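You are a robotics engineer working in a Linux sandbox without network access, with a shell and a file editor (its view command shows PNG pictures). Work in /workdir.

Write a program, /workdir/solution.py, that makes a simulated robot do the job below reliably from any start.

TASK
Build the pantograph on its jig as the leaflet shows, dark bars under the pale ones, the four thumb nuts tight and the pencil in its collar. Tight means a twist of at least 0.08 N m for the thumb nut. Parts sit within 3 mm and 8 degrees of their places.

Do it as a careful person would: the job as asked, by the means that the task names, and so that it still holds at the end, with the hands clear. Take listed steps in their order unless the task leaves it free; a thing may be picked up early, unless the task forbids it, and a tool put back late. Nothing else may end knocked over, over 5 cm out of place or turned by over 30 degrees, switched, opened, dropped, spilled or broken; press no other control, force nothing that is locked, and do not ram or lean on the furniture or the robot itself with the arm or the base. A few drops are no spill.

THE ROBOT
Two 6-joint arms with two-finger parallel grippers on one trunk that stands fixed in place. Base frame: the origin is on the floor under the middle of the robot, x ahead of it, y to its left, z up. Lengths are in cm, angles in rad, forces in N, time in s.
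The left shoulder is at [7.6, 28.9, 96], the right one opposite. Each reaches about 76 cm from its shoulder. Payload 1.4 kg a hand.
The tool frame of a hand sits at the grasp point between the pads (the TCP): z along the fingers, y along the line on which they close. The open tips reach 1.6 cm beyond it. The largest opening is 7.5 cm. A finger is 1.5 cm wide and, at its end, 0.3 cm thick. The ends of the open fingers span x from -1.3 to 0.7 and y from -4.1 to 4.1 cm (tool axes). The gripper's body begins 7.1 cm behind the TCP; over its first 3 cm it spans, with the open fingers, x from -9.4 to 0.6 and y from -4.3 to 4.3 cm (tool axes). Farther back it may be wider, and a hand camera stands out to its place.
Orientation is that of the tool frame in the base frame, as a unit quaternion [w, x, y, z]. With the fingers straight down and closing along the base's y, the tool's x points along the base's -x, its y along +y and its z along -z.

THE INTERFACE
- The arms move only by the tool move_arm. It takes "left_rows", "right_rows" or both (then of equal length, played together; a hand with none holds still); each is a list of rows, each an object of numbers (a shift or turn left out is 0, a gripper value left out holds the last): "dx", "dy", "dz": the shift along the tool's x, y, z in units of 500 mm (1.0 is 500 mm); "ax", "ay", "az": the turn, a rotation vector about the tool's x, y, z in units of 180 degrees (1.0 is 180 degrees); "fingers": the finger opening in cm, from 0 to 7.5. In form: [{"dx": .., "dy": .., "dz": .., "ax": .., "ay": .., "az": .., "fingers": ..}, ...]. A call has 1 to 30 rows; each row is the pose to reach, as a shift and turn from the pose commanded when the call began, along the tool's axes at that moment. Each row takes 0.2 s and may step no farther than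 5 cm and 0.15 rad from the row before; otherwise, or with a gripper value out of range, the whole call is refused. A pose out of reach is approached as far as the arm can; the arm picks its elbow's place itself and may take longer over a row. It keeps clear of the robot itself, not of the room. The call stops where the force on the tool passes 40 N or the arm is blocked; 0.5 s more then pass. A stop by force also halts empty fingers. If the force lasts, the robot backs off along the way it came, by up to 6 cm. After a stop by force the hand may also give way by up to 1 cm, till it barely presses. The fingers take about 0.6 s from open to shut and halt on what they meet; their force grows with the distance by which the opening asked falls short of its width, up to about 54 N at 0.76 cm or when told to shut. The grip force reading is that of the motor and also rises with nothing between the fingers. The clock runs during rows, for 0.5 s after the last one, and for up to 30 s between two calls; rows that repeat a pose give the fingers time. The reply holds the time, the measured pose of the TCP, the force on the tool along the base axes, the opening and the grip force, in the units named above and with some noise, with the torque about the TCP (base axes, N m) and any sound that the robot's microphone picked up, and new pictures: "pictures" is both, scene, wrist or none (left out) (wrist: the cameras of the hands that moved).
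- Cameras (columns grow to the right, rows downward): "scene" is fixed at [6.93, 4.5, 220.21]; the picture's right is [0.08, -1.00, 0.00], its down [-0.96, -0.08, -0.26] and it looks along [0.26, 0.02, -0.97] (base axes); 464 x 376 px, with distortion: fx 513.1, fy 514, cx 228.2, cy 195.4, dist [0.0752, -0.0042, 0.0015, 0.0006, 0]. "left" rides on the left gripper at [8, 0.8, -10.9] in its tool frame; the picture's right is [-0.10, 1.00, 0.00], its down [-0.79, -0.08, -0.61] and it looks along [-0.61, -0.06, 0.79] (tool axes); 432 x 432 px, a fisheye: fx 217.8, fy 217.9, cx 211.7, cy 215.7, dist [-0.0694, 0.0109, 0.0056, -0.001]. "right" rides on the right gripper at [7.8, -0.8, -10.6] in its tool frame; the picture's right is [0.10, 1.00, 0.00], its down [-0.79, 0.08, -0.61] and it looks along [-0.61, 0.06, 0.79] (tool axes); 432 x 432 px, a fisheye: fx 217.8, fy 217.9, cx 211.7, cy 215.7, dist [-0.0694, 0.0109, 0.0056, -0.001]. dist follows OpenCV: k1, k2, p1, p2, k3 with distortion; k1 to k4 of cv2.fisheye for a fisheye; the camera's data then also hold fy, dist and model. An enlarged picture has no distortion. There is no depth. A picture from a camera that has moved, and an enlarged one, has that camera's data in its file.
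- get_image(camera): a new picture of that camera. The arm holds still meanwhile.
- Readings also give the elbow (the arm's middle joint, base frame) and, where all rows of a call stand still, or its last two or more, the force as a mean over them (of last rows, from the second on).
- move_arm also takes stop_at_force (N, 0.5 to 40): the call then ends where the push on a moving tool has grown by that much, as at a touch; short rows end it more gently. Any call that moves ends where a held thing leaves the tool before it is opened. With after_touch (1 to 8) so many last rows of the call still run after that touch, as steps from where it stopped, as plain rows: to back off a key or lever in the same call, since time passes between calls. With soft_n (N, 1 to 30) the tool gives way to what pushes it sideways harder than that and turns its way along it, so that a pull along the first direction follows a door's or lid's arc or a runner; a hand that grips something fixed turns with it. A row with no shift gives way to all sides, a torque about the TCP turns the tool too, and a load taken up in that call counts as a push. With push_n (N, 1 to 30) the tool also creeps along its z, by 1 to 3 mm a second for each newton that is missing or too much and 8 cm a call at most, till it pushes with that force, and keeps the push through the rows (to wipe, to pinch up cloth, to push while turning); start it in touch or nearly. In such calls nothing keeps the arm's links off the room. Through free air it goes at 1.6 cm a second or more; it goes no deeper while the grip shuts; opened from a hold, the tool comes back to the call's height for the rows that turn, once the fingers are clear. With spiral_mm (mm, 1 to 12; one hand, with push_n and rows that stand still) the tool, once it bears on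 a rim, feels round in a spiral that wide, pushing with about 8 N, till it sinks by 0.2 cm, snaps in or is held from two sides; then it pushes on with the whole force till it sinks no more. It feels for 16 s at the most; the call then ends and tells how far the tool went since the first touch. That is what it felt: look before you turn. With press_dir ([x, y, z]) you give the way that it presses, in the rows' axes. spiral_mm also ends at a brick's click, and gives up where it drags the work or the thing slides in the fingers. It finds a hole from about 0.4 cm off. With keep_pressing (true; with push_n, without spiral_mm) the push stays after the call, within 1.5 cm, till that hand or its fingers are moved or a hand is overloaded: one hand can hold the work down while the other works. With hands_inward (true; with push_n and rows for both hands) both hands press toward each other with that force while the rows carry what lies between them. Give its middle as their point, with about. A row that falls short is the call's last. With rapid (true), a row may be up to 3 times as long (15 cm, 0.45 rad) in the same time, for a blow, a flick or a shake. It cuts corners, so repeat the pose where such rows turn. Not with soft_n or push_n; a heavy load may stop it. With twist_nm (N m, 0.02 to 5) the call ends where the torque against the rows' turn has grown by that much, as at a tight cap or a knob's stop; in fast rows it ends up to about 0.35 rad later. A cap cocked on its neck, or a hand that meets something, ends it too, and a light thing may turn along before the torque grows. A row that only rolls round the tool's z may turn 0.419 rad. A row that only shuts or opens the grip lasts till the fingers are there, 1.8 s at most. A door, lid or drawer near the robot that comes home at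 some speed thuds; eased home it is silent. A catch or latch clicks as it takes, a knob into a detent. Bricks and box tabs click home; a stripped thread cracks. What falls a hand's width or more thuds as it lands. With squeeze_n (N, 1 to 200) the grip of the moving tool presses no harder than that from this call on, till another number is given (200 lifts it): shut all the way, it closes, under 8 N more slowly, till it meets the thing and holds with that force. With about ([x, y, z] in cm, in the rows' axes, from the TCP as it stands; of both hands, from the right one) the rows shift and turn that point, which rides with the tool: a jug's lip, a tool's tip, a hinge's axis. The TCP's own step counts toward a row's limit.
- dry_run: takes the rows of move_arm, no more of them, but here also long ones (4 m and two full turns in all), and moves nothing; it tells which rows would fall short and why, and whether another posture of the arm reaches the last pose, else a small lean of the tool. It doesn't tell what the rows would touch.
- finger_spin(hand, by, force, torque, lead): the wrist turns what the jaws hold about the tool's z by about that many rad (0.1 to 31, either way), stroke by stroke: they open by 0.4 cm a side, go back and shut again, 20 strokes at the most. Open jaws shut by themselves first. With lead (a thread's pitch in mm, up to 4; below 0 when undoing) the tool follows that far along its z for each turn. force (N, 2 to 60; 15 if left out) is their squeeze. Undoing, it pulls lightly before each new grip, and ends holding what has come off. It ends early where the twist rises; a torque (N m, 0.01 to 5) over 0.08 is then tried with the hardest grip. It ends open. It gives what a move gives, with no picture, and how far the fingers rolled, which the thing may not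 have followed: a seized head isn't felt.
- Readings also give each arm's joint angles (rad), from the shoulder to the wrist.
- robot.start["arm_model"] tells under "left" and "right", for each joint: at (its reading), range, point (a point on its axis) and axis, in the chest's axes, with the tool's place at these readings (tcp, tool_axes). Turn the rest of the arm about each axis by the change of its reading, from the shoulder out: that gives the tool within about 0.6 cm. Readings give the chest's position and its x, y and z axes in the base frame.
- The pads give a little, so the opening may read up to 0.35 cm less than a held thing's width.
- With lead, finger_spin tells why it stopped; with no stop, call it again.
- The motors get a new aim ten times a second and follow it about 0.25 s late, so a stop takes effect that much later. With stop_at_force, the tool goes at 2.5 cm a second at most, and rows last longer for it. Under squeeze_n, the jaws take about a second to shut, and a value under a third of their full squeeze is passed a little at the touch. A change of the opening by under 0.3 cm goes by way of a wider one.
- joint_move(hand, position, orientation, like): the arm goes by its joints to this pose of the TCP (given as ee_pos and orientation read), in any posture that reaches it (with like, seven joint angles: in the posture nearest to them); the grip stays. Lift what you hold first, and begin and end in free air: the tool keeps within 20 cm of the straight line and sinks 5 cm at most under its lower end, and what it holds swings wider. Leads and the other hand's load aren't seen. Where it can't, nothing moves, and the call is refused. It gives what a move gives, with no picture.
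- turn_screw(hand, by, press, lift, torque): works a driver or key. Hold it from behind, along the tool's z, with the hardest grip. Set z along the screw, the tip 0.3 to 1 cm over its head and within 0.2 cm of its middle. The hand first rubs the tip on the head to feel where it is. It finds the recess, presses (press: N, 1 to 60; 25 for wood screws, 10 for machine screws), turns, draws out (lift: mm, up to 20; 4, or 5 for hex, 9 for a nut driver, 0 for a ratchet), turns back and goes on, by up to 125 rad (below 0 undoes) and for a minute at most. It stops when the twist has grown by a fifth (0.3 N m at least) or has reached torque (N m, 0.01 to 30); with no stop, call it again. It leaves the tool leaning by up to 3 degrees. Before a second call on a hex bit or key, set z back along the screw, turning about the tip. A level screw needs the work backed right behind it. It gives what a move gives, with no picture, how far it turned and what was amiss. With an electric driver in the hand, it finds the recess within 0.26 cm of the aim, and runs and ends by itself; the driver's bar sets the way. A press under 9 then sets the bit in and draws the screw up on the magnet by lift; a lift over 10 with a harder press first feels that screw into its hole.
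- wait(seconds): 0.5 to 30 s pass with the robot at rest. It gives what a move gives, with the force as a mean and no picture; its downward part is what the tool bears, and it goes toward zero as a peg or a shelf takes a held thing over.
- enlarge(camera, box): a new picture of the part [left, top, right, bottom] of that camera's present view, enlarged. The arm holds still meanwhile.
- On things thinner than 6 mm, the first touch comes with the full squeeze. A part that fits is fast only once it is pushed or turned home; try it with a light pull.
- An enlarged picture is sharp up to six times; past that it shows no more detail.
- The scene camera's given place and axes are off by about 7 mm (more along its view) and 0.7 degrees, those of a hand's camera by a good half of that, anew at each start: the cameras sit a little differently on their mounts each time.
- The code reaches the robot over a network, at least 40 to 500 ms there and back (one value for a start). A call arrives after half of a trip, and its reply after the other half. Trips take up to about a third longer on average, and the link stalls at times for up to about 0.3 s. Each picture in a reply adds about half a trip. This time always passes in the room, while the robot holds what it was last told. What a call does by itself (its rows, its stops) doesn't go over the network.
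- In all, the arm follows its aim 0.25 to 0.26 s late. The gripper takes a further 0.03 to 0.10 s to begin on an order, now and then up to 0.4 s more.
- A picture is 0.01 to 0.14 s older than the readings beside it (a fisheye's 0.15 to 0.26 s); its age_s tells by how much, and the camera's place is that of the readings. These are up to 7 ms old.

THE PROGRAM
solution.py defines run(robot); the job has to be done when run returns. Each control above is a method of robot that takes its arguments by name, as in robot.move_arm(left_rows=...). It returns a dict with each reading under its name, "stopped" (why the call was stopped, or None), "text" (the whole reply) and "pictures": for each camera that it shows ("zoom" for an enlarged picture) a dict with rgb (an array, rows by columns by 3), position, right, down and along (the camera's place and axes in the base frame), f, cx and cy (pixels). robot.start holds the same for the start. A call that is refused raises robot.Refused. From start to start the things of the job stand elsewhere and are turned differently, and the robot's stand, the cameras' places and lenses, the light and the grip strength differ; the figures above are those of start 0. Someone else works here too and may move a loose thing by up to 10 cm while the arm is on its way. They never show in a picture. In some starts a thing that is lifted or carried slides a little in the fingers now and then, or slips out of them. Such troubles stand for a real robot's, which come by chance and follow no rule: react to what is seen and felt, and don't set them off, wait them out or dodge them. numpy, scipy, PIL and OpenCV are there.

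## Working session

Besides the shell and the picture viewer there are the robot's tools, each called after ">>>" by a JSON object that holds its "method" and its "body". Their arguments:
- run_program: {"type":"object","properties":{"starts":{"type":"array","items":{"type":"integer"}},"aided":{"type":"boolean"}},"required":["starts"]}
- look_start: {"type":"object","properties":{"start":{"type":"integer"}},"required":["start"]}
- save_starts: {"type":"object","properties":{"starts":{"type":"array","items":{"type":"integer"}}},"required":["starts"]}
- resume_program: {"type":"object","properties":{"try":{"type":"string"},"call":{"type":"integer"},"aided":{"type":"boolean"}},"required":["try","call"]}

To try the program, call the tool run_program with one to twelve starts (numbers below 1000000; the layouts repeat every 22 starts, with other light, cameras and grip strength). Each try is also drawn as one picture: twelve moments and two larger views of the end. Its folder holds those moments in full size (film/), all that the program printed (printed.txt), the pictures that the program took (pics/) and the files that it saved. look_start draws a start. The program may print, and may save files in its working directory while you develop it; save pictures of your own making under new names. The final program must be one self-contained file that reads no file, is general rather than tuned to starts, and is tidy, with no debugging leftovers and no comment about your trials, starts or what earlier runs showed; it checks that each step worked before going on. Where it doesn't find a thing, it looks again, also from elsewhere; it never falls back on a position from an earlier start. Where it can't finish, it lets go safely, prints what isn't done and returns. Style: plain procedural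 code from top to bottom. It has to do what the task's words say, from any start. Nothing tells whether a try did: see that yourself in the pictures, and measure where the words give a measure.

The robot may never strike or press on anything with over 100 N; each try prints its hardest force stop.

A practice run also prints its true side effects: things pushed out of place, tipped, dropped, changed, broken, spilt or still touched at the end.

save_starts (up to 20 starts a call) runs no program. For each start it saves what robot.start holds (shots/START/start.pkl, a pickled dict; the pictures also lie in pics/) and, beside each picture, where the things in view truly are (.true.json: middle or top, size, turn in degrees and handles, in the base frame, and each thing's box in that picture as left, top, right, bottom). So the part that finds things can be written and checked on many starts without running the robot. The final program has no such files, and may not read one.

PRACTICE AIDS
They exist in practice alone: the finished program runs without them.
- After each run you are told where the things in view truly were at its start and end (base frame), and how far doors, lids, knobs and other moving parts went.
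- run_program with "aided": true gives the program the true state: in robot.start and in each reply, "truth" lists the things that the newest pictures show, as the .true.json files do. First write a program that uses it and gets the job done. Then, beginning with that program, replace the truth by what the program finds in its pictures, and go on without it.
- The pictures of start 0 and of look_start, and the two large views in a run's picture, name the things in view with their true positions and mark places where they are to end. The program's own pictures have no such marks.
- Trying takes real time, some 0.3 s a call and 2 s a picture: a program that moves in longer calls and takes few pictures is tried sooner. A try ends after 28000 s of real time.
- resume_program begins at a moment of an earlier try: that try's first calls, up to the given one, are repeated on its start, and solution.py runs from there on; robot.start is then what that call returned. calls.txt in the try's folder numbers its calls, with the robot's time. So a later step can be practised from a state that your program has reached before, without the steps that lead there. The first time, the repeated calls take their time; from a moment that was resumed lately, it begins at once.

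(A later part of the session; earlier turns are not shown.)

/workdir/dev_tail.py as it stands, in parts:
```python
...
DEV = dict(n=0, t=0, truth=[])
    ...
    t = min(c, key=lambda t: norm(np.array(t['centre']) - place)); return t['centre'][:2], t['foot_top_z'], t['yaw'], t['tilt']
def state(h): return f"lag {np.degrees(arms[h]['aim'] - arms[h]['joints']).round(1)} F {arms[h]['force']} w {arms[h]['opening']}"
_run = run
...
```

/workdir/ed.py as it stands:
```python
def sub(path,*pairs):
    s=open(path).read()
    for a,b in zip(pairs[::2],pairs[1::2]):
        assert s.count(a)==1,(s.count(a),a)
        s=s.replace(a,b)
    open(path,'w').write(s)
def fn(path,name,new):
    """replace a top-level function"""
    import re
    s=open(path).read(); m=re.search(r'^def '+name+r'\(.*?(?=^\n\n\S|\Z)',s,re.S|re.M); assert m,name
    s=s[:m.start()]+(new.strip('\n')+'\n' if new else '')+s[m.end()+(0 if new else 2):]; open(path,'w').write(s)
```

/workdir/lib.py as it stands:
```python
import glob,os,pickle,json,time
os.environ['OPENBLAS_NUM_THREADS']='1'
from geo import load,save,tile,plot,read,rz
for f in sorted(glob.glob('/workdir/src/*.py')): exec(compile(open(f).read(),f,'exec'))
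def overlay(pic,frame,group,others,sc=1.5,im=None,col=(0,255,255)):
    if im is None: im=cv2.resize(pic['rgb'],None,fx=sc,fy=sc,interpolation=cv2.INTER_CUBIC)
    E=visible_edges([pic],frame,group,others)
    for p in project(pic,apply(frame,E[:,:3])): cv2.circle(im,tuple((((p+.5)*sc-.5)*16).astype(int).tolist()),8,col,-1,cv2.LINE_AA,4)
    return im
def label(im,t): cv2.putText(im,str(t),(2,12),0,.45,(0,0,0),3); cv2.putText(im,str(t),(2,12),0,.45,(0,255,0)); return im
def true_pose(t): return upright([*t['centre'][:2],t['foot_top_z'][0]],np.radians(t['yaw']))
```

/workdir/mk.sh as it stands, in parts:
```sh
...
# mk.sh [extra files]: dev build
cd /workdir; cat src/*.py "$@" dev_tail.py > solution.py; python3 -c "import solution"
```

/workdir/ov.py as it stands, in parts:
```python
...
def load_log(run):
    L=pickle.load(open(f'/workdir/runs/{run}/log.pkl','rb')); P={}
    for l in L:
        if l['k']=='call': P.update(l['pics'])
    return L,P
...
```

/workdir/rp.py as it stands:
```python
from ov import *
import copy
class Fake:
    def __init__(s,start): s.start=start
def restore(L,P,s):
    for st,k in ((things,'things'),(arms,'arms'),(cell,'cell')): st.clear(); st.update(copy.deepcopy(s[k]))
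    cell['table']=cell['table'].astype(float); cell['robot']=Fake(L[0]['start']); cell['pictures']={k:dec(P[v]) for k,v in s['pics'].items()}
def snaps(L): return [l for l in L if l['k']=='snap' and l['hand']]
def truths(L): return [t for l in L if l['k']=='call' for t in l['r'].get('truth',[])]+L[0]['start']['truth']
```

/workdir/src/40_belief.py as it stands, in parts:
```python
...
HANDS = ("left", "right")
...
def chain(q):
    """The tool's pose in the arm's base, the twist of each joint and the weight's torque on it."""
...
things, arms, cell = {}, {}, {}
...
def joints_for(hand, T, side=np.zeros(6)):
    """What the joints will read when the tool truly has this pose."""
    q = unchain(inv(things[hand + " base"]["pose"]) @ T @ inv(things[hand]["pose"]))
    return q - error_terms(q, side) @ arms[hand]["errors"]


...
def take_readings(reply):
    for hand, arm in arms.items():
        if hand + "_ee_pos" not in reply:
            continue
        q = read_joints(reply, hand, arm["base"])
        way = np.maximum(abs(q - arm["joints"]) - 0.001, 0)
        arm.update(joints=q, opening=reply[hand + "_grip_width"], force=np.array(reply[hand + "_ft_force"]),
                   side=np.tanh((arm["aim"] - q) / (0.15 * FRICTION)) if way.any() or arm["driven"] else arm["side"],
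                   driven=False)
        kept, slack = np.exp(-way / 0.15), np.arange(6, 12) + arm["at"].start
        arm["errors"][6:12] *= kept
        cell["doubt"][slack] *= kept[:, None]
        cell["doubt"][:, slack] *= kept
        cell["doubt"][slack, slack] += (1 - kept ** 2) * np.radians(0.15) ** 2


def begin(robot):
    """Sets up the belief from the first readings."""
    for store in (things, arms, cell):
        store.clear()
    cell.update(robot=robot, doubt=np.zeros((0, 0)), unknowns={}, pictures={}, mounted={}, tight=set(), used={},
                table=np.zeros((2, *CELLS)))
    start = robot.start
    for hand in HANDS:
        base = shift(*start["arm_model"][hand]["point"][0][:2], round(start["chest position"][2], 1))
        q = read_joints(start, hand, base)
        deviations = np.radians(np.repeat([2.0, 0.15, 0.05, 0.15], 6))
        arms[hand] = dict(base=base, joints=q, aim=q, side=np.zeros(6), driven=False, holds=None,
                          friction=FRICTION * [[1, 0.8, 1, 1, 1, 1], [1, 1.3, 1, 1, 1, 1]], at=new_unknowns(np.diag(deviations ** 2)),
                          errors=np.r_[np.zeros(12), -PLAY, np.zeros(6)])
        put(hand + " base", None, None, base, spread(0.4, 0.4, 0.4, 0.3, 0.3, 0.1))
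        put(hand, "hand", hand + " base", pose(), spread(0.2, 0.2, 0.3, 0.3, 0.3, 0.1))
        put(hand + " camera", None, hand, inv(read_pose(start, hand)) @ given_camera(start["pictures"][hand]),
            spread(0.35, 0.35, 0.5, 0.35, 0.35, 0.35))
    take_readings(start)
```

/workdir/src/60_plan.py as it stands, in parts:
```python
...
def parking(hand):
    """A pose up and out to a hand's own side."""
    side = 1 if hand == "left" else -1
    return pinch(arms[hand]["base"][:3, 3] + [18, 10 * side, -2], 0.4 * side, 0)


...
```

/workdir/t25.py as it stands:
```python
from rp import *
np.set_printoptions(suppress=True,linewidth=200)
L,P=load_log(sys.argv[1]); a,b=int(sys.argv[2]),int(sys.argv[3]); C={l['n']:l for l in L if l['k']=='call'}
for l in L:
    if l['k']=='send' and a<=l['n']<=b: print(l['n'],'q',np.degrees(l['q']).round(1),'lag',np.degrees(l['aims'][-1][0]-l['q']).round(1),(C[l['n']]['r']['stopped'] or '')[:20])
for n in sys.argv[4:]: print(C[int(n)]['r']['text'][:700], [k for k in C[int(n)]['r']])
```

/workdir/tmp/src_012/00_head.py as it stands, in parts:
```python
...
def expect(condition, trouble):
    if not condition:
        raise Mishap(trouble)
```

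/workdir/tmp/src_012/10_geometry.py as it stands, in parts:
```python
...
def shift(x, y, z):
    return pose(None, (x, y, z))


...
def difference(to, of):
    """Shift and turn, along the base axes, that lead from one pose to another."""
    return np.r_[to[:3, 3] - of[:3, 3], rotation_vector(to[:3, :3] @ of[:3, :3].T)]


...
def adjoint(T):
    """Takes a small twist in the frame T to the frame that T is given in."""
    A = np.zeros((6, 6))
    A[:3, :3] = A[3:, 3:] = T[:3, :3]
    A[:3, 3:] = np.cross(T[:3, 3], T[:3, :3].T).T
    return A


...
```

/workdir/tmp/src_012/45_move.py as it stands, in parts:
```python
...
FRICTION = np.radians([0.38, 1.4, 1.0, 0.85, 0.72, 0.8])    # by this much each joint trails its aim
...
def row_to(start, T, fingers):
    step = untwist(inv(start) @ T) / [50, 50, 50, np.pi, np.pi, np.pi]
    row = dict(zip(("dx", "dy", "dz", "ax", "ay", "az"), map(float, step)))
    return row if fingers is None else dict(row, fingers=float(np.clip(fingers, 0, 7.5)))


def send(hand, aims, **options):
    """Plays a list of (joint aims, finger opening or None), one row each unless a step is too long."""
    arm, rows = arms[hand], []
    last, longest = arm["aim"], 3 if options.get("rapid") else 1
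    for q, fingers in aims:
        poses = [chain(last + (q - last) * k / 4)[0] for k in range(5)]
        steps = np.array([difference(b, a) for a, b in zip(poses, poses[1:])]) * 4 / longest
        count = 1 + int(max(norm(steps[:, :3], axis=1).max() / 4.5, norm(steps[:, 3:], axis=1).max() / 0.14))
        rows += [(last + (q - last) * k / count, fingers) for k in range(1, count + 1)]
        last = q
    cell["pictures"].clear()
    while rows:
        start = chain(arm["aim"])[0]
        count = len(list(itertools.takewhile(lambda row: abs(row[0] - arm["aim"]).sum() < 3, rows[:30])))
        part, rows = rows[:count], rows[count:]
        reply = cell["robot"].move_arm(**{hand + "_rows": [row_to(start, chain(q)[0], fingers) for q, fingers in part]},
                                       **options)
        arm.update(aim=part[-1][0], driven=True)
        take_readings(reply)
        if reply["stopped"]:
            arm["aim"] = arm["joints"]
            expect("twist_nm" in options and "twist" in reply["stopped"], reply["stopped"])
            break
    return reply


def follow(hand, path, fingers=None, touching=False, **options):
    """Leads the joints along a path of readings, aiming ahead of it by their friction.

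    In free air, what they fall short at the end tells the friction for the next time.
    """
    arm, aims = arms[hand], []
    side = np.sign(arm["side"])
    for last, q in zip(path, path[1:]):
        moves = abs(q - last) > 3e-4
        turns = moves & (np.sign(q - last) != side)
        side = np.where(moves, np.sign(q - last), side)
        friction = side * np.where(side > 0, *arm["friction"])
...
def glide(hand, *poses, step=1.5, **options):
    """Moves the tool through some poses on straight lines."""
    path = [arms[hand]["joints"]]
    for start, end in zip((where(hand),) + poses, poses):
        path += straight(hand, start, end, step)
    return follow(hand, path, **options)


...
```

```bash
cd /workdir && cat sy.sh ed.py calls.py; ls runs | tail -12; W=230 ./sy.sh 013_start44 380 620 'strokes|turned|STOPPED|TROUBLE|NOTE|confirm' | head -40
```

```text
#!/bin/bash
# sy.sh run from to [pattern]
awk -v a=$2 -v b=$3 '{n=substr($1,2)+0; if(n>=a&&n<=b) print}' /workdir/runs/$1/say.txt | grep -E "${4:-.}" | sed 's/  */ /g; s/\[ /[/g; s/ \]/]/g; s/\b0\././g' | cut -c1-${W:-190}
def sub(path,*pairs):
    s=open(path).read()
    for a,b in zip(pairs[::2],pairs[1::2]):
        assert s.count(a)==1,(s.count(a),a)
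        s=s.replace(a,b)
    open(path,'w').write(s)
def fn(path,name,new):
    """replace a top-level function"""
    import re
    s=open(path).read(); m=re.search(r'^def '+name+r'\(.*?(?=^\n\n\S|\Z)',s,re.S|re.M); assert m,name
    s=s[:m.start()]+(new.strip('\n')+'\n' if new else '')+s[m.end()+(0 if new else 2):]; open(path,'w').write(s)
# python3 calls.py run from to word
from rp import *
L,P=load_log(sys.argv[1]); a,b=int(sys.argv[2]),int(sys.argv[3]); word=sys.argv[4]; S={l['n']:l for l in L if l['k']=='send'}
for l in L:
    if l['k']=='call' and a<=l['n']<=b and l['name']=='move_arm':
        r=l['r']; h='left' if 'left_rows' in l['kw'] else 'right'; p=np.array(r[h+'_ee_pos']); c=[t for t in r.get('truth',[]) if word in t['name']]
        t=min(c,key=lambda t:norm(np.array(t['centre'])-p)) if c else None
        s=f"{l['n']} {r['t']:.0f} {h[0]}{l['kw'][h+'_rows']}{'S' if 'squeeze_n' in l['kw'] else ''} {S[l['n']]['T'][:3,3].round(1) if l['n'] in S else p.round(0)} w{r[h+'_grip_width']} g{r[h+'_finger_force']:.0f} F{np.round(r[h+'_ft_force'])} tz{r[h+'_ft_torque'][2]} {(r['stopped'] or '')[11:18]+(r['stopped'] or '')[33:50]} {(t['centre'],t['yaw'],t['tilt']) if t else ''} {'SOUND' if 'sound' in r['text'] else ''}"
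        print(' '.join(s.replace(',','').replace('. ',' ').replace('.]',']').replace('[ ','[').split()))
012_start39
012_start40
012_start41
013_start44
013_start46
013_start49
013_start51
013_start55
013_start59
013_start62
013_start63
014_start0
[385 565s] confirm nut 0 [.04 .02] ([54.2, -3.0], [79.4, 80.8], -53.0, 0)
[385 565s] strokes right [28. 87.676 -32.324]
[396 588s] turned 2.09 0 5.41 [-.03 -.01 -.11] lag [.2 .4 .1 -.2 .7 .7] F [-3.7 -2.3 -.2] w 2.11 [.0, .01, .05] 15.8 ([54.2, -3.0], [79.4, 80.8], -172.0, 0) ([54.2, -3.0], [75.2, 79.8], -3.0, 0)
[402 600s] turned 2.09 0 5.38 [.1 -.04 .08] lag [.2 1.2 -.9 .8 .5 .8] F [-2.1 -1.2 .9] w 1.99 [.03, .02, .04] 16.5 ([54.1, -2.9], [79.4, 80.8], 80.0, 1) ([54.2, -3.0], [75.2, 79.8], -3.0, 1)
[408 612s] turned 2.09 0 5.35 [.03 . .] lag [.2 1. -.8 .7 .6 .8] F [-2.8 -1.8 .1] w 2.11 [.01, -.01, .04] 15.8 ([54.2, -3.0], [79.3, 80.8], -35.0, 1) ([54.2, -3.0], [75.2, 79.8], -3.0, 0)
[416 628s] turned 2.08 0 5.31 [-.05 .03 -.2] lag [.2 1.3 -1.7 1.4 .8 .9] F [-1.4 -1.7 -.7] w 2.0 [.03, .01, .03] 16.0 ([54.2, -3.0], [79.3, 80.7], -144.0, 0) ([54.2, -3.0], [75.2, 79.8], -3.0, 0)
[424 643s] turned 2.09 0 5.28 [-.07 .06 -.2] lag [.2 .2 .6 -.1 .9 .8] F [-5.6 -4.5 -.7] w 2.12 [.06, -.04, .01] 16.0 ([54.2, -3.0], [79.3, 80.7], 99.0, 1) ([54.2, -3.0], [75.2, 79.8], -3.0, 1)
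[432 656s] turned 2.09 0 5.24 [.11 -.05 .06] lag [.2 .8 -.1 .3 .7 .8] F [-1.4 -.7 .7] w 1.99 [.04, .04, .05] 16.4 ([54.2, -3.0], [79.2, 80.7], -10.0, 1) ([54.2, -3.0], [75.2, 79.8], -3.0, 1)
[439 670s] turned 2.08 0 5.21 [-.04 .06 .14] lag [.1 .9 -.2 .2 .5 .9] F [-3.5 -3. .3] w 2.11 [.01, -.01, .07] 16.3 ([54.2, -3.0], [79.2, 80.6], -126.0, 1) ([54.2, -3.0], [75.2, 79.8], -3.0, 1)
[445 682s] turned 2.08 0 5.17 [-.08 .03 .03] lag [.1 1.6 -1.7 1.2 .8 .9] F [-3.3 -2.8 .7] w 2.0 [.01, -.02, .04] 16.3 ([54.3, -3.0], [79.2, 80.6], 126.0, 1) ([54.2, -3.0], [75.2, 79.8], -3.0, 1)
[452 696s] turned 2.09 0 5.14 [-.02 .02 -.04] lag [.1 1. -.8 .7 .6 .7] F [-4.4 -4.2 .] w 2.11 [.05, -.01, .05] 16.6 ([54.2, -3.0], [79.2, 80.6], 10.0, 0) ([54.2, -3.0], [75.2, 79.8], -3.0, 0)
[460 712s] turned 2.09 0 5.11 [.01 -.07 .15] lag [.2 .8 .1 . .3 .9] F [-1.1 -2.1 .9] w 1.98 [-.02, .03, .06] 15.6 ([54.3, -3.0], [79.1, 80.6], -99.0, 1) ([54.2, -3.0], [75.2, 79.8], -3.0, 1)
[468 725s] turned 2.09 0 5.09 [.02 .04 -.13] lag [.1 .4 .3 .1 .7 .7] F [-3.6 -3.1 .3] w 2.11 [.04, -.04, .06] 16.2 ([54.2, -3.0], [79.1, 80.5], 145.0, 1) ([54.2, -3.0], [75.2, 79.8], -3.0, 1)
[474 738s] turned 2.09 0 5.05 [.02 -.06 .14] lag [.2 .9 -. .1 .4 .6] F [-4.1 -3.8 .1] w 1.98 [.01, -.04, .05] 16.2 ([54.2, -3.0], [79.1, 80.5], 35.0, 0) ([54.2, -3.0], [75.2, 79.7], -3.0, 0)
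[480 751s] turned 2.09 0 5.02 [-.05 .04 -.04] lag [.1 1.1 -.9 .7 .6 .7] F [-5.3 -4.2 .3] w 2.11 [.03, -.05, .1] 16.1 ([54.2, -3.0], [79.0, 80.5], -80.0, 1) ([54.2, -3.0], [75.2, 79.8], -3.0, 0)
[489 769s] turned 2.09 0 4.99 [-.11 .07 -.1] lag [.1 .6 -.1 . .7 .7] F [-2.6 -2.6 .9] w 2.0 [.03, .0, .05] 16.2 ([54.3, -3.0], [79.0, 80.4], 170.0, 1) ([54.2, -3.0], [75.2, 79.8], -3.0, 1)
[495 781s] turned 2.09 0 4.95 [.01 -.04 -.] lag [.2 .9 -.5 .4 .6 .8] F [-4. -4.5 .2] w 2.11 [.02, .0, .05] 15.9 ([54.2, -3.0], [79.0, 80.4], 54.0, 0) ([54.2, -3.0], [75.2, 79.7], -3.0, 0)
[504 796s] turned 2.09 0 4.94 [-.1 .06 .04] lag [.1 1.1 -.7 .4 .9 .8] F [-3.5 -3.3 -.2] w 1.98 [.03, -.02, .03] 16.5 ([54.2, -3.0], [78.9, 80.4], -54.0, 0) ([54.2, -3.0], [75.2, 79.8], -3.0, 0)
[513 813s] turned 2.09 0 4.91 [-.07 .02 -.1] lag [.2 1.2 -1.1 .8 .9 .9] F [-1.6 -1.5 .6] w 2.11 [.0, -.03, .08] 16.0 ([54.2, -3.0], [78.9, 80.3], -171.0, 0) ([54.2, -3.0], [75.2, 79.7], -3.0, 0)
[519 826s] turned 2.09 0 4.87 [-.12 .1 -.05] lag [.1 .8 -.2 .1 .9 .8] F [-4.6 -3.4 -1.] w 1.98 [.04, .03, .03] 16.2 ([54.3, -3.0], [78.9, 80.3], 80.0, 1) ([54.2, -3.0], [75.2, 79.8], -3.0, 1)
[525 838s] turned 2.08 0 4.84 [-.01 . -.04] lag [.2 .8 -.3 .4 .6 1.] F [-2.6 -3. .5] w 2.11 [.0, .04, .08] 15.9 ([54.3, -3.0], [78.8, 80.3], -35.0, 1) ([54.2, -3.0], [75.2, 79.8], -4.0, 1)
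[532 851s] STOPPED move_arm stopped in row 6 (right hand): the held thing left the tool; the commanded pose is now the measured one
[532 851s] TROUBLE stopped in row 6 (right hand): the held thing left the tool; the commanded pose is now the measured one
[539 861s] confirm short pale bar [.04 .] ([42.2, .9], [78.2, 78.8], 44.0, 0)
[540 861s] confirm nut 0 [.02 -.61] ([54.2, -3.0], [78.8, 80.2], -53.0, 0)
[540 861s] strokes right [28. 87.655 -32.345]
[553 886s] STOPPED move_arm stopped in row 6 (right hand): the held thing left the tool; the commanded pose is now the measured one
[553 886s] TROUBLE stopped in row 6 (right hand): the held thing left the tool; the commanded pose is now the measured one
[559 894s] confirm short pale bar [.05 -.] ([42.3, .9], [78.2, 78.8], 44.0, 0)
[560 894s] confirm nut 0 [.04 -.57] ([54.2, -3.0], [78.8, 80.2], -52.0, 0)
[560 894s] strokes right [28. 87.632 -32.368]
[570 912s] NOTE ["right hand out of reach, approached as far as the arm can: row 1 (row 1: the arm can't take that pose from this posture; short by .5 cm and .035 rad)"]
[571 915s] TROUBLE nut 0 isn't between the fingers
[578 926s] confirm short pale bar [.04 -.01] ([42.3, .9], [78.2, 78.8], 44.0, 0)
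[579 926s] confirm nut 0 [.03 -.58] ([54.2, -3.0], [78.8, 80.2], -52.0, 0)
[579 926s] strokes right [28. 87.616 -32.384]
[590 950s] turned 2.05 0 4.82 [.16 -.18 .21] lag [.4 4. -6.9 5.4 .5 3.5] F [-5.1 -2.7 .2] w 1.96 [.04, .01, -.03] 20.5 ([54.1, -3.0], [79.0, 80.5], -52.0, 1) ([54.1, -3.0], [75.4, 80.0], -1.0, 1)
[599 967s] turned 2.05 0 4.8 [.23 -.31 .27] lag [.5 4.3 -7.5 6.1 .2 3.8] F [-2.9 -2.6 .6] w 1.96 [.0, -.02, .05] 20.5 ([54.1, -3.0], [78.8, 80.3], -54.0, 2) ([54.1, -3.0], [75.2, 79.8], -2.0, 2)
[607 983s] turned 2.05 0 4.8 [.15 -.23 .51] lag [.4 4.4 -7.2 5.5 .3 3.5] F [-4.1 -2.6 -1.] w 1.98 [.01, -.04, .02] 16.8 ([54.0, -3.0], [79.3, 80.8], -54.0, 2) ([54.1, -3.0], [75.7, 80.3], -2.0, 2)
[614 997s] turned 2.05 0 4.8 [.11 -.22 .1] lag [.4 4.6 -8.3 6.6 .3 3.5] F [-3.2 -2.1 .] w 1.96 [.03, -.04, .02] 19.9 ([54.0, -3.0], [79.0, 80.5], -54.0, 3) ([54.1, -3.0], [75.4, 80.0], -2.0, 3)
```

```bash
cd /workdir && cat t27.py rp.py; cat e4.py | head -40
```

```text
from rp import *
import lib
from multiprocessing import Pool
def f(run):
    L,P=load_log(run[5:]); R=[]
    for l in L:
        if l['k']=='obs' and l['scene'][l['name']][0]=='post' and 'T' in l and l['met']>.25 and l['n']<(75 if '59' in run else 270):
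            g,o=parts(l); pics=[dec(P[i]) for i in l['pics']]; F,a,m=fit(pics,l['frame'],g,o,l['doubt']); v=untwist(inv(l['frame'])@F); u=untwist(inv(l['frame'])@l['found'])
            R.append((int(run[-2:]),l['n'],l['met'],m,np.degrees(norm(u[3:5])),np.degrees(norm(v[3:5])),np.sqrt(u@inv(l['doubt'])@u),np.sqrt(v@inv(l['doubt'])@v)))
    return R
np.set_printoptions(suppress=True,linewidth=200,precision=2)
R=np.array(sum(Pool(2).map(f,sorted(glob.glob('runs/013_*'))),[])); print(len(R)); print(np.percentile(R[:,2:],[2,10,50,90],axis=0)); print(R[(R[:,4:6].max(1)>2.5)|(R[:,3]<.42)])
from ov import *
import copy
class Fake:
    def __init__(s,start): s.start=start
def restore(L,P,s):
    for st,k in ((things,'things'),(arms,'arms'),(cell,'cell')): st.clear(); st.update(copy.deepcopy(s[k]))
    cell['table']=cell['table'].astype(float); cell['robot']=Fake(L[0]['start']); cell['pictures']={k:dec(P[v]) for k,v in s['pics'].items()}
def snaps(L): return [l for l in L if l['k']=='snap' and l['hand']]
def truths(L): return [t for l in L if l['k']=='call' for t in l['r'].get('truth',[])]+L[0]['start']['truth']


def run(robot):
    begin(robot)
    for hand in HANDS:
        glide(hand, parking(hand), step=4)
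    h = 'right'
    for y, z, yaw, tilt in ((-2, 76, 1.2, 0), (-2, 76, 0.5, 0), (-2, 76, 2.2, 0), (-2, 82, 0.5, 0), (-2, 79, 0.5, 0), (-2, 86, 2.2, 0), (-2, 76, 1.2, 0.5), (-22, 76, 0.3, 0), (-22, 76, 1.5, 0), (-45, 76, -0.3, 0), (-55, 76, -0.3, 0)):
        start = chain(arms[h]['aim'])[0]
        Ts = [pinch((x, y, z), yaw, tilt) for x in np.r_[34, np.arange(30, 15.9, -0.5)]]
        r = robot.dry_run(right_rows=[row_to(start, inv(arms[h]['base']) @ T, None) for T in Ts])
        say(y, z, yaw, tilt, r['text'][:330].replace('\n', ' | '))
    travel(h, pinch((45, -20, 88), 0.3, 0.3))
    for k in range(3):
        r = send(h, [(arms[h]['aim'] + [0.02, 0.03, -0.02, 0.02, 0.03, 0.04], None)])
        say('before', np.degrees(arms[h]['joints']).round(2), state(h))
        r = robot.joint_move(hand=h, position=r[h + '_ee_pos'], orientation=r[h + '_orientation'], like=r[h + '_joint angles'])
        arms[h]['aim'] = arms[h]['joints']; take_readings(r)
        say('after', np.degrees(arms[h]['joints']).round(2), state(h), r['stopped'], r['text'][-300:].replace('\n', ' | '))
        for s in (1, -1):
            send(h, [(arms[h]['aim'] + s * 0.02 * j, None) for j in range(1, 6)]); say('  swing', state(h))
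```

```bash
cd /workdir && for s in 46 49 55 62 63; do echo == $s; W=260 ./sy.sh 013_start$s 380 2000 'strokes|turned|STOPPED' | awk '/STOPPED/{c++; if(c<=2){print p; print}} {p=$0}' ; done; python3 - <<'E'
from rp import *
for run in ('013_start44','013_start49','013_start62'):
    L,P=load_log(run); k=0
    for l in L:
        if l['k']=='call' and l['r'].get('stopped') and 'twist_nm' in l['kw']:
            k+=1
            if k<=2:
                r=l['r']; h='left' if 'left_rows' in l['kw'] else 'right'
                print(run,l['n'],r['stopped'][:70],r[h+'_ft_torque'],r[h+'_grip_width'],r[h+'_finger_force'],r[h+'_ft_force'])
E
```

```text
== 46
[466 853s] turned 1.73 0 5.43 [-.06 .08 .06] lag [.2 1.4 -1.5 .7 .4 1.] F [1.1 .5 .8] w 2.0 [-.01, .05, .11] 15.8 ([64.3, -23.0], [79.4, 80.8], -151.0, 1) ([64.2, -23.0], [75.2, 79.8], -3.0, 1)
[474 869s] STOPPED move_arm stopped in row 6 (right hand): the torque grew by the amount asked; the commanded pose is now the measured one
[654 1220s] turned 1.94 0 4.9 [.01 .07 .04] lag [.1 1.5 -2.1 1.5 .2 1.3] F [. -.5 2.5] w 1.98 [.0, .04, .06] 15.9 ([64.2, -23.1], [78.8, 80.3], 20.0, 1) ([64.2, -23.0], [75.2, 79.8], -3.0, 1)
[664 1240s] STOPPED move_arm stopped in row 6 (right hand): the torque grew by the amount asked; the commanded pose is now the measured one
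== 49
[537 892s] turned 3.83 0 4.98 [-.07 .13 -.03] lag [.2 -1. .6 -.2 -.1 .7] F [4.6 -.5 1.4] w 2.1 [-.01, .0, .03] 15.7 ([54.1, 27.0], [78.9, 80.3], 148.0, 1) ([54.2, 27.0], [75.2, 79.8], -93.0, 1)
[544 908s] STOPPED move_arm stopped in row 7 (left hand): the torque grew by the amount asked; the commanded pose is now the measured one
[552 920s] strokes left [8. 102.826 -117.174]
[562 944s] STOPPED move_arm stopped in row 13 (left hand): the held thing left the tool; the commanded pose is now the measured one
== 55
[615 949s] turned 3.9 0 4.88 [.04 .07 .05] lag [.2 -.9 .7 -.1 -.1 .6] F [2.7 -2.7 .9] w 1.98 [.01, .04, .03] 15.1 ([43.5, .6], [78.8, 80.3], 145.0, 1) ([43.5, .6], [75.2, 79.8], -94.0, 1)
[623 964s] STOPPED move_arm stopped in row 3 (left hand): the torque grew by the amount asked; the commanded pose is now the measured one
[633 979s] strokes left [8. 77.878 -146.122]
[647 1010s] STOPPED move_arm stopped in row 3 (left hand): the torque grew by the amount asked; the commanded pose is now the measured one
== 62
[572 949s] turned 1.53 0 4.83 [.68 -.05 .15] lag [.5 .9 -.6 2.1 -.1 1.1] F [-1.8 -1.9 1.1] w 1.95 [.07, -.04, .17] 20.1 ([59.1, -2.9], [78.8, 80.3], -173.0, 2) ([59.2, -3.0], [75.2, 79.8], 86.0, 2)
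[577 961s] STOPPED move_arm stopped in row 11 (right hand): the held thing left the tool; the commanded pose is now the measured one
[584 970s] strokes right [38. 70.485 -17.515]
[595 989s] STOPPED move_arm stopped in row 3 (right hand): the torque grew by the amount asked; the commanded pose is now the measured one
== 63
[527 1008s] turned 3.95 0 4.87 [.05 -.06 -.1] lag [.1 -.5 .1 . -.6 1.7] F [1. -.6 -1.] w 1.98 [.02, .03, .17] 15.6 ([38.2, -3.6], [78.8, 80.3], -5.0, 2) ([38.2, -3.7], [75.2, 79.8], -101.0, 2)
[535 1023s] STOPPED move_arm stopped in row 3 (right hand): the torque grew by the amount asked; the commanded pose is now the measured one
[570 1103s] turned 3.91 0 4.8 [.07 -.05 -.09] lag [.2 -1.4 1.6 -1.1 -1.2 4.8] F [2.1 .2 .4] w 1.98 [.01, .01, .14] 16.0 ([38.2, -3.6], [78.8, 80.3], -4.0, 2) ([38.2, -3.6], [75.2, 79.8], -100.0, 2)
[576 1119s] STOPPED move_arm stopped in row 8 (right hand): the torque grew by the amount asked; the commanded pose is now the measured one
013_start44 532 stopped in row 6 (right hand): the held thing left the tool; the comma [-0.03, 0.03, -0.06] 0.74 0.3 [4.7, 2.7, 1.1]
013_start44 553 stopped in row 6 (right hand): the held thing left the tool; the comma [-0.01, 0.0, -0.02] 0.0 0.0 [3.6, 2.4, 0.8]
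013_start49 544 stopped in row 7 (left hand): the torque grew by the amount asked; the [-0.01, -0.02, 0.01] 2.0 16.8 [-1.4, -0.1, 0.8]
013_start49 562 stopped in row 13 (left hand): the held thing left the tool; the comma [-0.02, 0.04, -0.01] 0.0 40.8 [-0.3, -0.7, 0.6]
013_start62 577 stopped in row 11 (right hand): the held thing left the tool; the comm [-0.05, 0.01, -0.05] 0.42 0.0 [4.6, 2.7, 2.4]
013_start62 595 stopped in row 3 (right hand): the torque grew by the amount asked; th [0.04, -0.03, -0.01] 2.07 21.5 [-4.1, -2.0, 0.0]
```

```bash
cd /workdir && ls runs/013_start63 | head -20; head -c 1500 runs/013_start63/printed.txt; python3 - <<'E'
from rp import *
L,P=load_log('013_start63')
for l in L:
    if l['k']=='call' and l['n'] in (527,535):
        print(l['r']['text'][:900]); print([t for t in l['r'].get('truth',[]) if 'nut' in t['name']][:2])
E
```

```text
calls.txt
film
film.png
log.pkl
pics
printed.txt
say.txt
solution.py
Trouble: stopped in row 3 (right hand): the torque grew by the amount asked; the commanded pose is now the measured one
Trouble: stopped in row 8 (right hand): the torque grew by the amount asked; the commanded pose is now the measured one
Trouble: stopped in row 3 (right hand): the torque grew by the amount asked; the commanded pose is now the measured one
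Trouble: stopped in row 8 (right hand): the torque grew by the amount asked; the commanded pose is now the measured one
Trouble: stopped in row 3 (right hand): the torque grew by the amount asked; the commanded pose is now the measured one
Trouble: stopped in row 4 (right hand): the torque grew by the amount asked; the commanded pose is now the measured one
Trouble: stopped in row 3 (right hand): the torque grew by the amount asked; the commanded pose is now the measured one
Trouble: stopped in row 3 (right hand): the torque grew by the amount asked; the commanded pose is now the measured one
Trouble: stopped in row 11 (right hand): the held thing left the tool; the commanded pose is now the measured one
Trouble: stopped in row 4 (right hand): the torque grew by the amount asked; the commanded pose is now the measured one
Trouble: stopped in row 8 (right hand): the torque grew by the amount asked; the commanded pose is now the measured one
Not done: nut at apex
Not done: nut at left
Not done: nut at right
Not done: nut at base
Not done: pencil at ring
t: 1007.5
left_ee_pos: [24.35, 40.44, 95.43]
left_orientation: [0.013, -0.224, 0.974, 0.006]
left_ft_force: [0.4, 0.2, -0.6]
left_ft_torque: [-0.01, 0.02, -0.03]
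left_grip_width: 3.39
left_finger_force: 0.1
left_joint angles: [-0.504, -0.086, 0.0, 2.005, 1.194, 1.576, -0.051]
left_elbow: [5.79, 29.92, 122.29]
right_ee_pos: [37.9, -2.88, 81.29]
right_orientation: [-0.011, 0.596, 0.803, 0.026]
right_ft_force: [1.0, -0.6, -1.0]
right_ft_torque: [0.02, 0.03, 0.17]
right_grip_width: 1.98
right_finger_force: 15.6
right_joint angles: [0.588, 0.621, 0.0, 1.703, 0.775, 1.532, 1.866]
right_elbow: [20.39, -20.39, 117.5]
right joints allow a turn about the tool's z of: [0.0, -4.014]
chest position: [0.02, -0.01, 96.0]
chest axes: [[1.0, 0.0, 0.0], [0.0, 1.0, 0.0], [0.0, 0.0, 1.0]]
[{'name': 'thumb nut', 'centre': [40.5, -30.6, 74.7], 'size': [2.2, 2.2, 1.4], 'yaw': 126.0, 'tilt': 0, 'foot_top_z': [74.0, 75.4]}, {'name': 'thumb nut', 'centre': [61.3, -33.4, 74.7], 'size': [2.2, 2.2, 1.4], 'yaw': -148.0, 'tilt': 0, 'foot_top_z': [74.0, 75.4]}]
t: 1022.9
left_ee_pos: [24.35, 40.44, 95.43]
left_orientation: [0.013, -0.224, 0.974, 0.006]
left_ft_force: [-0.1, -0.8, -0.2]
left_ft_torque: [0.0, 0.0, 0.01]
left_grip_width: 3.39
left_finger_force: 0.1
left_joint angles: [-0.504, -0.086, 0.0, 2.005, 1.194, 1.576, -0.051]
left_elbow: [5.79, 29.92, 122.29]
right_ee_pos: [38.0, -3.2, 81.27]
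right_orientation: [0.007, -0.071, 0.997, 0.035]
right_ft_force: [-4.4, -2.0, -0.3]
right_ft_torque: [0.05, 0.02, -0.06]
right_grip_width: 2.08
right_finger_force: 22.7
right_joint angles: [0.627, 0.796, 0.0, 1.388, 0.909, 1.518, 0.485]
right_elbow: [22.9, -17.8, 114.49]
right joints allow a turn about the tool's z of: [1.571, -2.618]
chest position: [0.02, -0.01, 96.0]
chest axes: [[1.0, 0.0, 0.0], [0.0, 1.0, 0.0], [0.0, 0.0, 1.0]]
stopped in row 3 (right hand): the torque grew by the amount asked; the commanded pose is now the measured one
[{'name': 'thumb nut', 'centre': [40.5, -30.6, 74.7], 'size': [2.2, 2.2, 1.4], 'yaw': 126.0, 'tilt': 0, 'foot_top_z': [74.0, 75.4]}, {'name': 'thumb nut', 'centre': [61.3, -33.4, 74.7], 'size': [2.2, 2.2, 1.4], 'yaw': -148.0, 'tilt': 0, 'foot_top_z': [74.0, 75.4]}]
```

```bash
cd /workdir && python3 calls.py 013_start46 458 500 nut; W=200 ./sy.sh 013_start46 440 700 'strokes|STOPPED|NOTE|confirm nut'; python3 calls.py 013_start49 536 564 nut
```

```text
460 841 r11 [62.7 -24.6 80.5] w4.38 g0 F[0 -0 -0] tz0.0 ([64.2 -23.0 80.1] -49.0 0)
463 844 r5 [63 -24.6 81 ] w4.38 g0 F[-3 1 0] tz-0.07 ([64.2 -23.0 80.1] -49.0 0)
464 848 r2S [62.9 -24.7 81 ] w2.02 g16 F[-4 1 0] tz0.01 ([64.2 -22.9 80.1] -50.0 1)
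465 850 r7 [64 -23 82] w2.0 g16 F[-4 -2 0] tz0.08 ([64.2 -23.0 80.1] -114.0 0)
466 853 r6 [62.9 -23.8 81 ] w2.0 g16 F[1 0 1] tz0.11 ([64.3 -23.0 80.1] -151.0 1)
467 854 r2 [62.5 -23.9 80.6] w4.4 g0 F[3 1 -0] tz-0.01 ([64.2 -23.0 80.1] -151.0 0)
468 856 r6 [65 -25 82] w4.4 g0 F[-6 -0 1] tz-0.03 ([64.2 -23.1 80.1] -150.0 1)
469 858 r4 [63.1 -25 81.3] w4.4 g0 F[-7 0 1] tz-0.09 ([64.2 -23.0 80.1] -150.0 0)
470 860 r5 [62.4 -24.7 79.7] w4.4 g0 F[4 -0 1] tz0.05 ([64.2 -23.0 80.1] -150.0 0)
471 862 r5 [63.3 -24.5 81.9] w4.4 g0 F[-2 -0 1] tz-0.01 ([64.2 -23.0 80.1] -150.0 0)
472 864 r5 [62.4 -24.5 79.9] w4.4 g0 F[2 -0 0] tz0.0 ([64.2 -23.0 80.1] -150.0 0)
473 867 r2S [62.7 -24.7 80 ] w2.2 g16 F[-3 -1 1] tz-0.13 ([64.1 -22.9 80.1] -149.0 1)
474 869 r7 [64 -24 81] w2.16 g19 F[-5 -0 -0] tz-0.02 row 6 (e torque grew by ([64.1 -23.0 80.5] -157.0 1)
475 871 r2 [62.3 -24.5 80.6] w3.54 g0 F[-6 -1 -0] tz-0.05 ([64.2 -23.0 80.1] -157.0 0)
476 874 r11 [60.6 -24.8 87.8] w3.54 g0 F[3 0 1] tz-0.04 ([64.2 -23.0 80.1] -157.0 0)
477 878 r15 [48.1 -25.5 95 ] w7.5 g0 F[0 -0 1] tz0.02 ([64.2 -23.0 80.1] -157.0 0)
482 887 r24 [62.4 -24.7 84.5] w4.4 g0 F[3 -1 1] tz-0.02 ([64.2 -23.0 80.1] -157.0 0)
485 892 r10 [62.3 -24.6 79.4] w4.4 g0 F[3 0 1] tz0.02 ([64.2 -23.0 80.1] -159.0 0)
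488 894 r5 [62.9 -24.6 81.8] w4.4 g0 F[-3 -0 0] tz-0.03 ([64.2 -23.0 80.1] -159.0 0)
489 896 r5 [62.3 -24.5 80 ] w4.4 g0 F[3 0 4] tz-0.05 ([64.1 -23.0 80.1] -159.0 0)
490 898 r5 [63.3 -24.6 81.7] w4.4 g0 F[0 -1 1] tz0.05 ([64.2 -23.0 80.1] -159.0 0)
491 902 r2S [63.8 -24.6 82.3] w2.09 g16 F[-1 -1 3] tz0.03 ([64.1 -22.9 80.1] -159.0 1)
492 904 r3 [62 -23 80] w2.11 g16 F[4 -1 -1] tz0.06 ([64.8 -22.6 80.2] 172.0 10)
493 906 r7 [64 -22 82] w2.11 g16 F[-6 -1 3] tz0.07 ([64.7 -22.8 80.1] 92.0 7)
494 908 r4 [63.4 -23.8 81.7] w2.0 g15 F[-6 -2 1] tz0.02 ([64.6 -22.9 80.1] 66.0 5)
495 909 r2 [62.7 -24 80.5] w4.4 g0 F[4 2 -0] tz-0.03 ([64.2 -23.0 80.1] 67.0 0)
496 911 r3 [63 -24 81] w4.4 g0 F[5 1 -2] tz0.01 ([64.2 -23.0 80.1] 67.0 0)
497 912 r4 [65 -25 82] w4.4 g0 F[-4 0 -0] tz-0.01 ([64.2 -23.0 80.1] 67.0 0)
498 914 r4 [62.8 -24.8 80.2] w4.4 g0 F[-5 1 -1] tz-0.04 ([64.2 -23.0 80.1] 67.0 0)
499 916 r5 [63.1 -24.6 81.2] w4.4 g0 F[-0 1 0] tz-0.02 ([64.2 -23.0 80.1] 67.0 0)
500 918 r5 [63.1 -24.7 81 ] w4.4 g0 F[0 1 1] tz-0.03 ([64.2 -23.0 80.1] 67.0 0)
[456 829s] confirm nut 3 [.04 .03] ([64.2, -23.0], [79.4, 80.8], -49.0, 0)
[456 829s] strokes right [33. 57.819 -42.181]
[474 869s] STOPPED move_arm stopped in row 6 (right hand): the torque grew by the amount asked; the commanded pose is now the measured one
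[481 878s] confirm nut 3 [.04 -.01] ([64.2, -23.0], [79.4, 80.8], -157.0, 0)
[481 878s] strokes right [38. 61.83 -50.17]
[488 894s] NOTE ["right hand out of reach, approached as far as the arm can: row 2 (row 2: the arm can't take that pose from this posture; short by 1.1 cm and .035 rad)"]
[490 898s] NOTE ["right hand out of reach, approached as far as the arm can: row 5 (row 5: the arm can't take that pose from this posture; short by .4 cm and .035 rad)"]
[664 1240s] STOPPED move_arm stopped in row 6 (right hand): the torque grew by the amount asked; the commanded pose is now the measured one
[671 1249s] confirm nut 3 [.01 -.53] ([64.2, -23.0], [78.8, 80.2], -50.0, 0)
[671 1249s] strokes right [38. 61.816 -50.184]
[680 1272s] STOPPED move_arm stopped in row 5 (right hand): the torque grew by the amount asked; the commanded pose is now the measured one
[687 1280s] confirm nut 3 [.02 -.56] ([64.2, -23.0], [78.8, 80.2], -52.0, 0)
[687 1280s] strokes right [38. 61.811 -50.189]
[698 1307s] NOTE ["right hand out of reach, approached as far as the arm can: row 1 (row 1: the arm can't take that pose from this posture; short by .9 cm and .052 rad)"]
536 889 l13 [54 27 81] w2.1 g16 F[6 -1 -1] tz0.04 ([54.1 26.9 79.6] -136.0 1)
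537 892 l9 [54.3 25.9 81 ] w2.1 g16 F[5 -0 1] tz0.03 ([54.1 27.0 79.6] 148.0 1)
538 893 l2 [54.3 25.9 81 ] w4.4 g0 F[1 -0 1] tz0.0 ([54.2 27.0 79.6] 148.0 0)
539 896 l9 [54 27 81] w4.4 g0 F[6 -1 -1] tz-0.06 ([54.2 27.0 79.6] 148.0 0)
540 898 l7 [54.1 25.4 80.8] w4.4 g0 F[4 -1 -0] tz0.0 ([54.2 27.0 79.6] 148.0 0)
541 899 l5 [54.1 25.4 80.8] w4.4 g0 F[2 0 -1] tz0.02 ([54.2 27.0 79.6] 148.0 0)
542 902 l2S [54.2 25.4 80.9] w2.12 g16 F[3 -0 -0] tz0.03 ([54.1 27.0 79.6] 149.0 2)
543 906 l13 [54 27 81] w2.12 g16 F[5 -0 0] tz0.05 ([54.3 27.0 79.6] 3.0 1)
544 908 l9 [54 27 81] w2.0 g17 F[-1 -0 1] tz0.01 row 7 ( torque grew by t ([54.2 27.1 79.6] -38.0 2)
545 910 l2 [54.3 26 80.8] w3.4 g0 F[-0 0 0] tz-0.01 ([54.2 27.0 79.5] -36.0 0)
546 912 l10 [53.2 26.1 88.8] w3.4 g0 F[2 0 1] tz-0.06 ([54.2 27.0 79.5] -36.0 0)
547 917 l21 [42 29 96] w7.48 g0 F[4 -1 2] tz-0.03 ([54.2 27.0 79.5] -36.0 0)
548 920 l11 [39.7 26.3 95.5] w7.48 g0 F[1 -1 1] tz-0.04 ([54.2 27.0 79.5] -36.0 0)
553 928 l23 [42 28 95] w4.4 g0 F[-3 -0 -1] tz0.0 ([54.2 27.0 79.5] -36.0 0)
554 931 l11 [53.8 25.3 85.5] w4.4 g0 F[-5 0 0] tz-0.04 ([54.2 27.0 79.5] -36.0 0)
557 935 l11 [54.7 25.4 81.5] w4.4 g0 F[-1 -1 0] tz0.0 ([54.2 27.0 79.5] -36.0 0)
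560 937 l5 [54.3 25.4 80.8] w4.4 g0 F[-1 0 -1] tz0.03 ([54.2 27.0 79.5] -36.0 0)
561 940 l2S [54.3 25.4 80.8] w2.12 g16 F[-1 -0 -0] tz0.0 ([54.1 27.0 79.5] -36.0 1)
562 944 l13 [55 26 81] w0.0 g41 F[-0 -1 1] tz-0.01 row 13 e held thing left ([54.0 27.0 79.6] -35.0 2)
563 945 l2 [55.3 24.7 81.1] w1.4 g0 F[-1 0 -0] tz-0.06 ([54.2 27.0 79.5] -32.0 0)
564 948 l10 [54.2 25.1 88.2] w1.4 g0 F[2 -1 0] tz-0.02 ([54.2 27.0 79.5] -32.0 0)
```

```bash
cd /workdir && W=160 ./sy.sh 013_start46 0 474 'STOPPED|NOTE|TROUBLE|PLAN'; python3 t25.py 013_start46 458 474
```

```text
[73 165s] PLAN ('post', ('apex',)) ('post 2', 'right', 4) 2.2 tilt 28.0 [.439 -. 2.921] None
[105 224s] PLAN ('post', ('left',)) ('post 3', 'right', 2) .9 tilt 16.0 [.288 -. 2.94] None
[143 290s] PLAN ('post', ('right',)) ('post 1', 'right', 1) .3 tilt 8.0 [.193 -. 2.911] None
[181 355s] PLAN ('post', ('base',)) ('post 0', 'right', 8) 4.6 tilt 46.0 [.769 -. 2.757] [37. 2. 74. . . .785]
[204 399s] PLAN ('post', ('base',)) ('post 0', 'right', 0) .1 tilt .0 [.1 -. 2.85] None
[242 465s] PLAN ('long dark bar', ('anchor', 'left', 'apex')) ('long dark bar', 'right', 13) 2.7 tilt 22.0 [-5.962 . 1.75] None
[283 533s] PLAN ('short dark bar', ('base', 'right')) ('short dark bar', 'right', 15) 3.9 tilt 32.0 [-3.007 . 1.701] None
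[326 602s] PLAN ('short pale bar', ('left', 'base')) ('short pale bar', 'right', 13) 2.6 tilt 21.0 [-2.862 . 1.75] None
[362 659s] PLAN ('long pale bar', ('apex', 'right', 'ring')) ('long pale bar', 'left', 61) 3.7 tilt 8.0 [2.607 . 1.721] [36. -6. 74. -. -. -1.571]
[388 711s] PLAN ('long pale bar', ('apex', 'right', 'ring')) ('long pale bar', 'right', 71) 1.1 tilt 8.0 [2.993 -. 1.721] None
[427 779s] PLAN ('nut', ('apex',)) ('nut 3', 'right', 4) 2.2 tilt 28.0 [.114 .424 2.021] None
[474 869s] STOPPED move_arm stopped in row 6 (right hand): the torque grew by the amount asked; the commanded pose is now the measured one
[474 869s] TROUBLE stopped in row 6 (right hand): the torque grew by the amount asked; the commanded pose is now the measured one
460 q [  0.5  69.7  36.4  53.   58.9 -52.8] lag [-0.2  0.8 -1.   0.2 -0.4 -0.3] 
463 q [  0.5  69.4  36.   52.8  59.  -52.9] lag [-0.1  1.  -1.3  0.7 -0.4 -0.5] 
464 q [  0.4  69.1  36.6  52.5  58.8 -53. ] lag [-0.1  1.3 -1.9  1.1 -0.3 -0.4] 
466 q [ 10.3  66.6  41.8  47.7 111.9  46.2] lag [ 0.2  1.4 -1.5  0.7  0.4  1. ] 
467 q [ 10.3  66.6  42.5  47.7 111.9  46.1] lag [ 0.1 -0.  -0.7 -0.  -0.   0.1] 
469 q [  0.4  69.4  35.5  53.2  59.4 -52.8] lag [ 0.   1.4 -1.3  0.7 -0.9 -0.3] 
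470 q [  0.8  69.9  37.8  52.2  59.4 -52.1] lag [ 0.4  0.4 -1.4  0.1 -0.5  0.6] 
471 q [  0.7  69.4  34.3  53.7  58.6 -52.9] lag [ 0.3  1.4  0.   0.3 -0.3 -0.5] 
472 q [  0.8  69.8  37.5  52.6  58.9 -52.9] lag [ 0.3  0.5 -1.1 -0.2  0.5 -0.4] 
473 q [  0.7  69.7  37.7  51.6  59.2 -53. ] lag [ 0.4  0.6 -1.3  0.8  0.2 -0.3] 
```

```bash
cd /workdir && cat > t28.py <<'E'
from rp import *
np.set_printoptions(suppress=True,linewidth=200,precision=2)
for run in sorted(glob.glob('runs/%s_*'%sys.argv[1])):
    L,P=load_log(run[5:]); stop=min([l['n'] for l in L if l['k']=='call' and (l['r'].get('stopped') or 'out of reach' in l['r']['text'])]+[1e9]) if len(sys.argv)<3 else 1e9
    for hand in HANDS:
        A,b,js=[],[],[]
        for l in L:
            if l['k']=='send' and l['hand']==hand and l['n']<stop and len(l['aims'])>=4 and np.allclose(l['aims'][-2][0],l['aims'][-3][0]):
                peak=l['aims'][-2][0]; fin=l['aims'][-1][0]; side=np.sign(peak-fin)*(abs(peak-fin)>1e-6); q=l['q']; T,tw,tq=chain(q); Ji=inv(adjoint(shift(-40,0,15))@tw)
                for j in range(6):
                    if side[j] and abs(q[j]-l['q0'][j])>0.004 and (l['nudge'] or l['T'][2,3]>84):
                        r=np.zeros(18); r[j]=side[j]; r[6:12]=Ji[j]
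                        if 1<=j<=3: r[11+j]=tq[j]; r[14+j]=tq[j]*side[j]
                        A.append(r); b.append(peak[j]-q[j]); js.append(j)
        A,b,js=np.array(A),np.array(b),np.array(js)
        if len(b)<200: continue
        out=[]
        for cols in (list(range(6)),list(range(6))+list(range(12,18)),list(range(12)),list(range(18))):
            w=np.ones(len(b))
            for _ in range(5):
                x=np.zeros(18); x[cols]=np.linalg.lstsq(A[:,cols]*w[:,None],b*w,rcond=None)[0]; e=b-A@x; w=1/np.sqrt(1+(e/0.006)**2)
            out.append(np.degrees([1.48*np.median(abs(e[js==j])) for j in (1,2,3)]))
        print(run[-2:],hand[0],len(b),*out,'f',np.degrees(x[:6]),'E',x[6:9],np.degrees(x[9:12]),'g',np.degrees(x[12:15]),np.degrees(x[15:]))
print(chain(np.radians([0,69,36,53,90,0]))[2],chain(np.radians([0,25,110,45,90,0]))[2])
E
python3 t28.py 013
```

```text
46 r 281 [0.61 0.71 0.26] [0.26 0.43 0.27] [0.65 0.38 0.22] [0.24 0.38 0.22] f [0.31 0.19 1.74 0.66 0.94 0.8 ] E [0.17 0.02 0.06] [-0.04 -0.21  0.03] g [-0.02 -0.03  0.01] [ 0.14 -0.14  0.13]
49 l 320 [0.54 0.67 0.38] [0.26 0.36 0.36] [0.47 0.4  0.34] [0.26 0.41 0.33] f [0.32 0.42 0.34 0.78 0.81 0.84] E [0.11 0.01 0.1 ] [ 0.01 -0.12  0.09] g [-0.02 -0.02 -0.5 ] [ 0.1   0.11 -0.25]
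59 l 248 [0.48 0.55 2.33] [0.34 0.58 0.61] [0.59 0.71 1.  ] [0.36 0.57 0.61] f [ 0.32  0.68 -2.32  0.82  0.69  0.65] E [ 0.13 -0.18  0.22] [-0.28 -0.26 -0.12] g [0.01 0.08 0.92] [0.06 0.56 1.77]
63 r 223 [0.44 0.28 0.35] [0.24 0.26 0.26] [0.48 0.26 0.28] [0.22 0.27 0.25] f [ 0.29  0.32 -0.91  0.68  0.6   0.65] E [0.09 0.06 0.02] [ 0.04 -0.12  0.13] g [-0.03 -0.01 -0.02] [0.13 0.33 0.63]
[ 0.   13.3   5.78  0.61  0.    0.  ] [0.   7.82 4.42 0.   0.   0.  ]
```

```bash
cd /workdir && cp -r src tmp/src_013 && python3 - <<'E'
from ed import *
sub('src/40_belief.py',
'''        arm.update(joints=q, opening=reply[hand + "_grip_width"], force=np.array(reply[hand + "_ft_force"]),
''','''        arm.update(joints=q, opening=reply[hand + "_grip_width"], readings=reply,
''',
'''driven=False, holds=None,
''','''driven=False, adrift=True, holds=None,
''')
fn('src/45_move.py','send','''
def send(hand, aims, **options):
    """Plays a list of (joint aims, finger opening or None), one row each unless a step is too long."""
    arm, rows = arms[hand], []
    last, longest = arm["aim"], 3 if options.get("rapid") else 1
    for q, fingers in aims:
        poses = [chain(last + (q - last) * k / 4)[0] for k in range(5)]
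        steps = np.array([difference(b, a) for a, b in zip(poses, poses[1:])]) * 4 / longest
        count = 1 + int(max(norm(steps[:, :3], axis=1).max() / 4.5, norm(steps[:, 3:], axis=1).max() / 0.14))
        rows += [(aim, chain(aim)[0], fingers) for aim in np.linspace(last, q, count + 1)[1:]]
        last = q
    cell["pictures"].clear()
    while rows:
        start = chain(arm["aim"])[0]
        count = len(list(itertools.takewhile(lambda row: norm(difference(row[1], start)[3:]) < 2.7, rows[:30])))
        part, rows = rows[:count], rows[count:]
        reply = cell["robot"].move_arm(**{hand + "_rows": [row_to(start, T, fingers) for _, T, fingers in part]}, **options)
        arm.update(aim=part[-1][0], driven=True)
        take_readings(reply)
        if reply["stopped"] or "out of reach" in reply["text"]:
            arm.update(aim=arm["joints"], adrift=True)
            expect(reply["stopped"], "a pose is out of reach")
            expect("twist_nm" in options, reply["stopped"])
            break
    return reply


def aim_anew(hand):
    """After a stop the robot's aim isn't known exactly; this sets it to where the arm is. For free air only."""
    arm = arms[hand]
    if arm["adrift"]:
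        x, y, z, w = Rotation.from_matrix(chain(arm["joints"])[0][:3, :3]).as_quat().tolist()
        reply = cell["robot"].joint_move(hand=hand, position=arm["readings"][hand + "_ee_pos"], orientation=[w, x, y, z],
                                         like=arm["readings"][hand + "_joint angles"])
        arm.update(aim=arm["joints"], adrift=False)
        take_readings(reply)
''')
sub('dev_tail.py',"F {arms[h]['force']}","F {arms[h]['readings'][h + '_ft_force']}")
E
cat > e5.py <<'E'


def run(robot):
    begin(robot)
    rng = np.random.default_rng(1)
    for hand in HANDS:
        aim_anew(hand)
        glide(hand, parking(hand), step=4)
    for h, s in (('right', -1), ('left', 1)):
        for q in ((0, 20, 110, 45, 90, 0), (0, 45, 60, 50, 80, 30), (0, 58, 40, 50, 100, -40), (0, 60, 35, 50, 90, 0)):
            q = np.radians(q) + [0.35 * s, 0, 0, 0, 0, 0]
            follow(h, list(np.linspace(arms[h]['joints'], q, 10)))
            DEV['nudge'] = True
            for k in range(6):
                arms[h]['friction'] = FRICTION * np.ones((2, 1))
                follow(h, [arms[h]['joints'], q + np.radians(1.2) * np.sign(q - arms[h]['joints'] + rng.normal(size=6) * 0.01)])
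            DEV['nudge'] = False
        follow(h, list(np.linspace(arms[h]['joints'], joints_for(h, parking(h)), 10)))
E
./mk.sh e5.py
```

```text
(no output)
```

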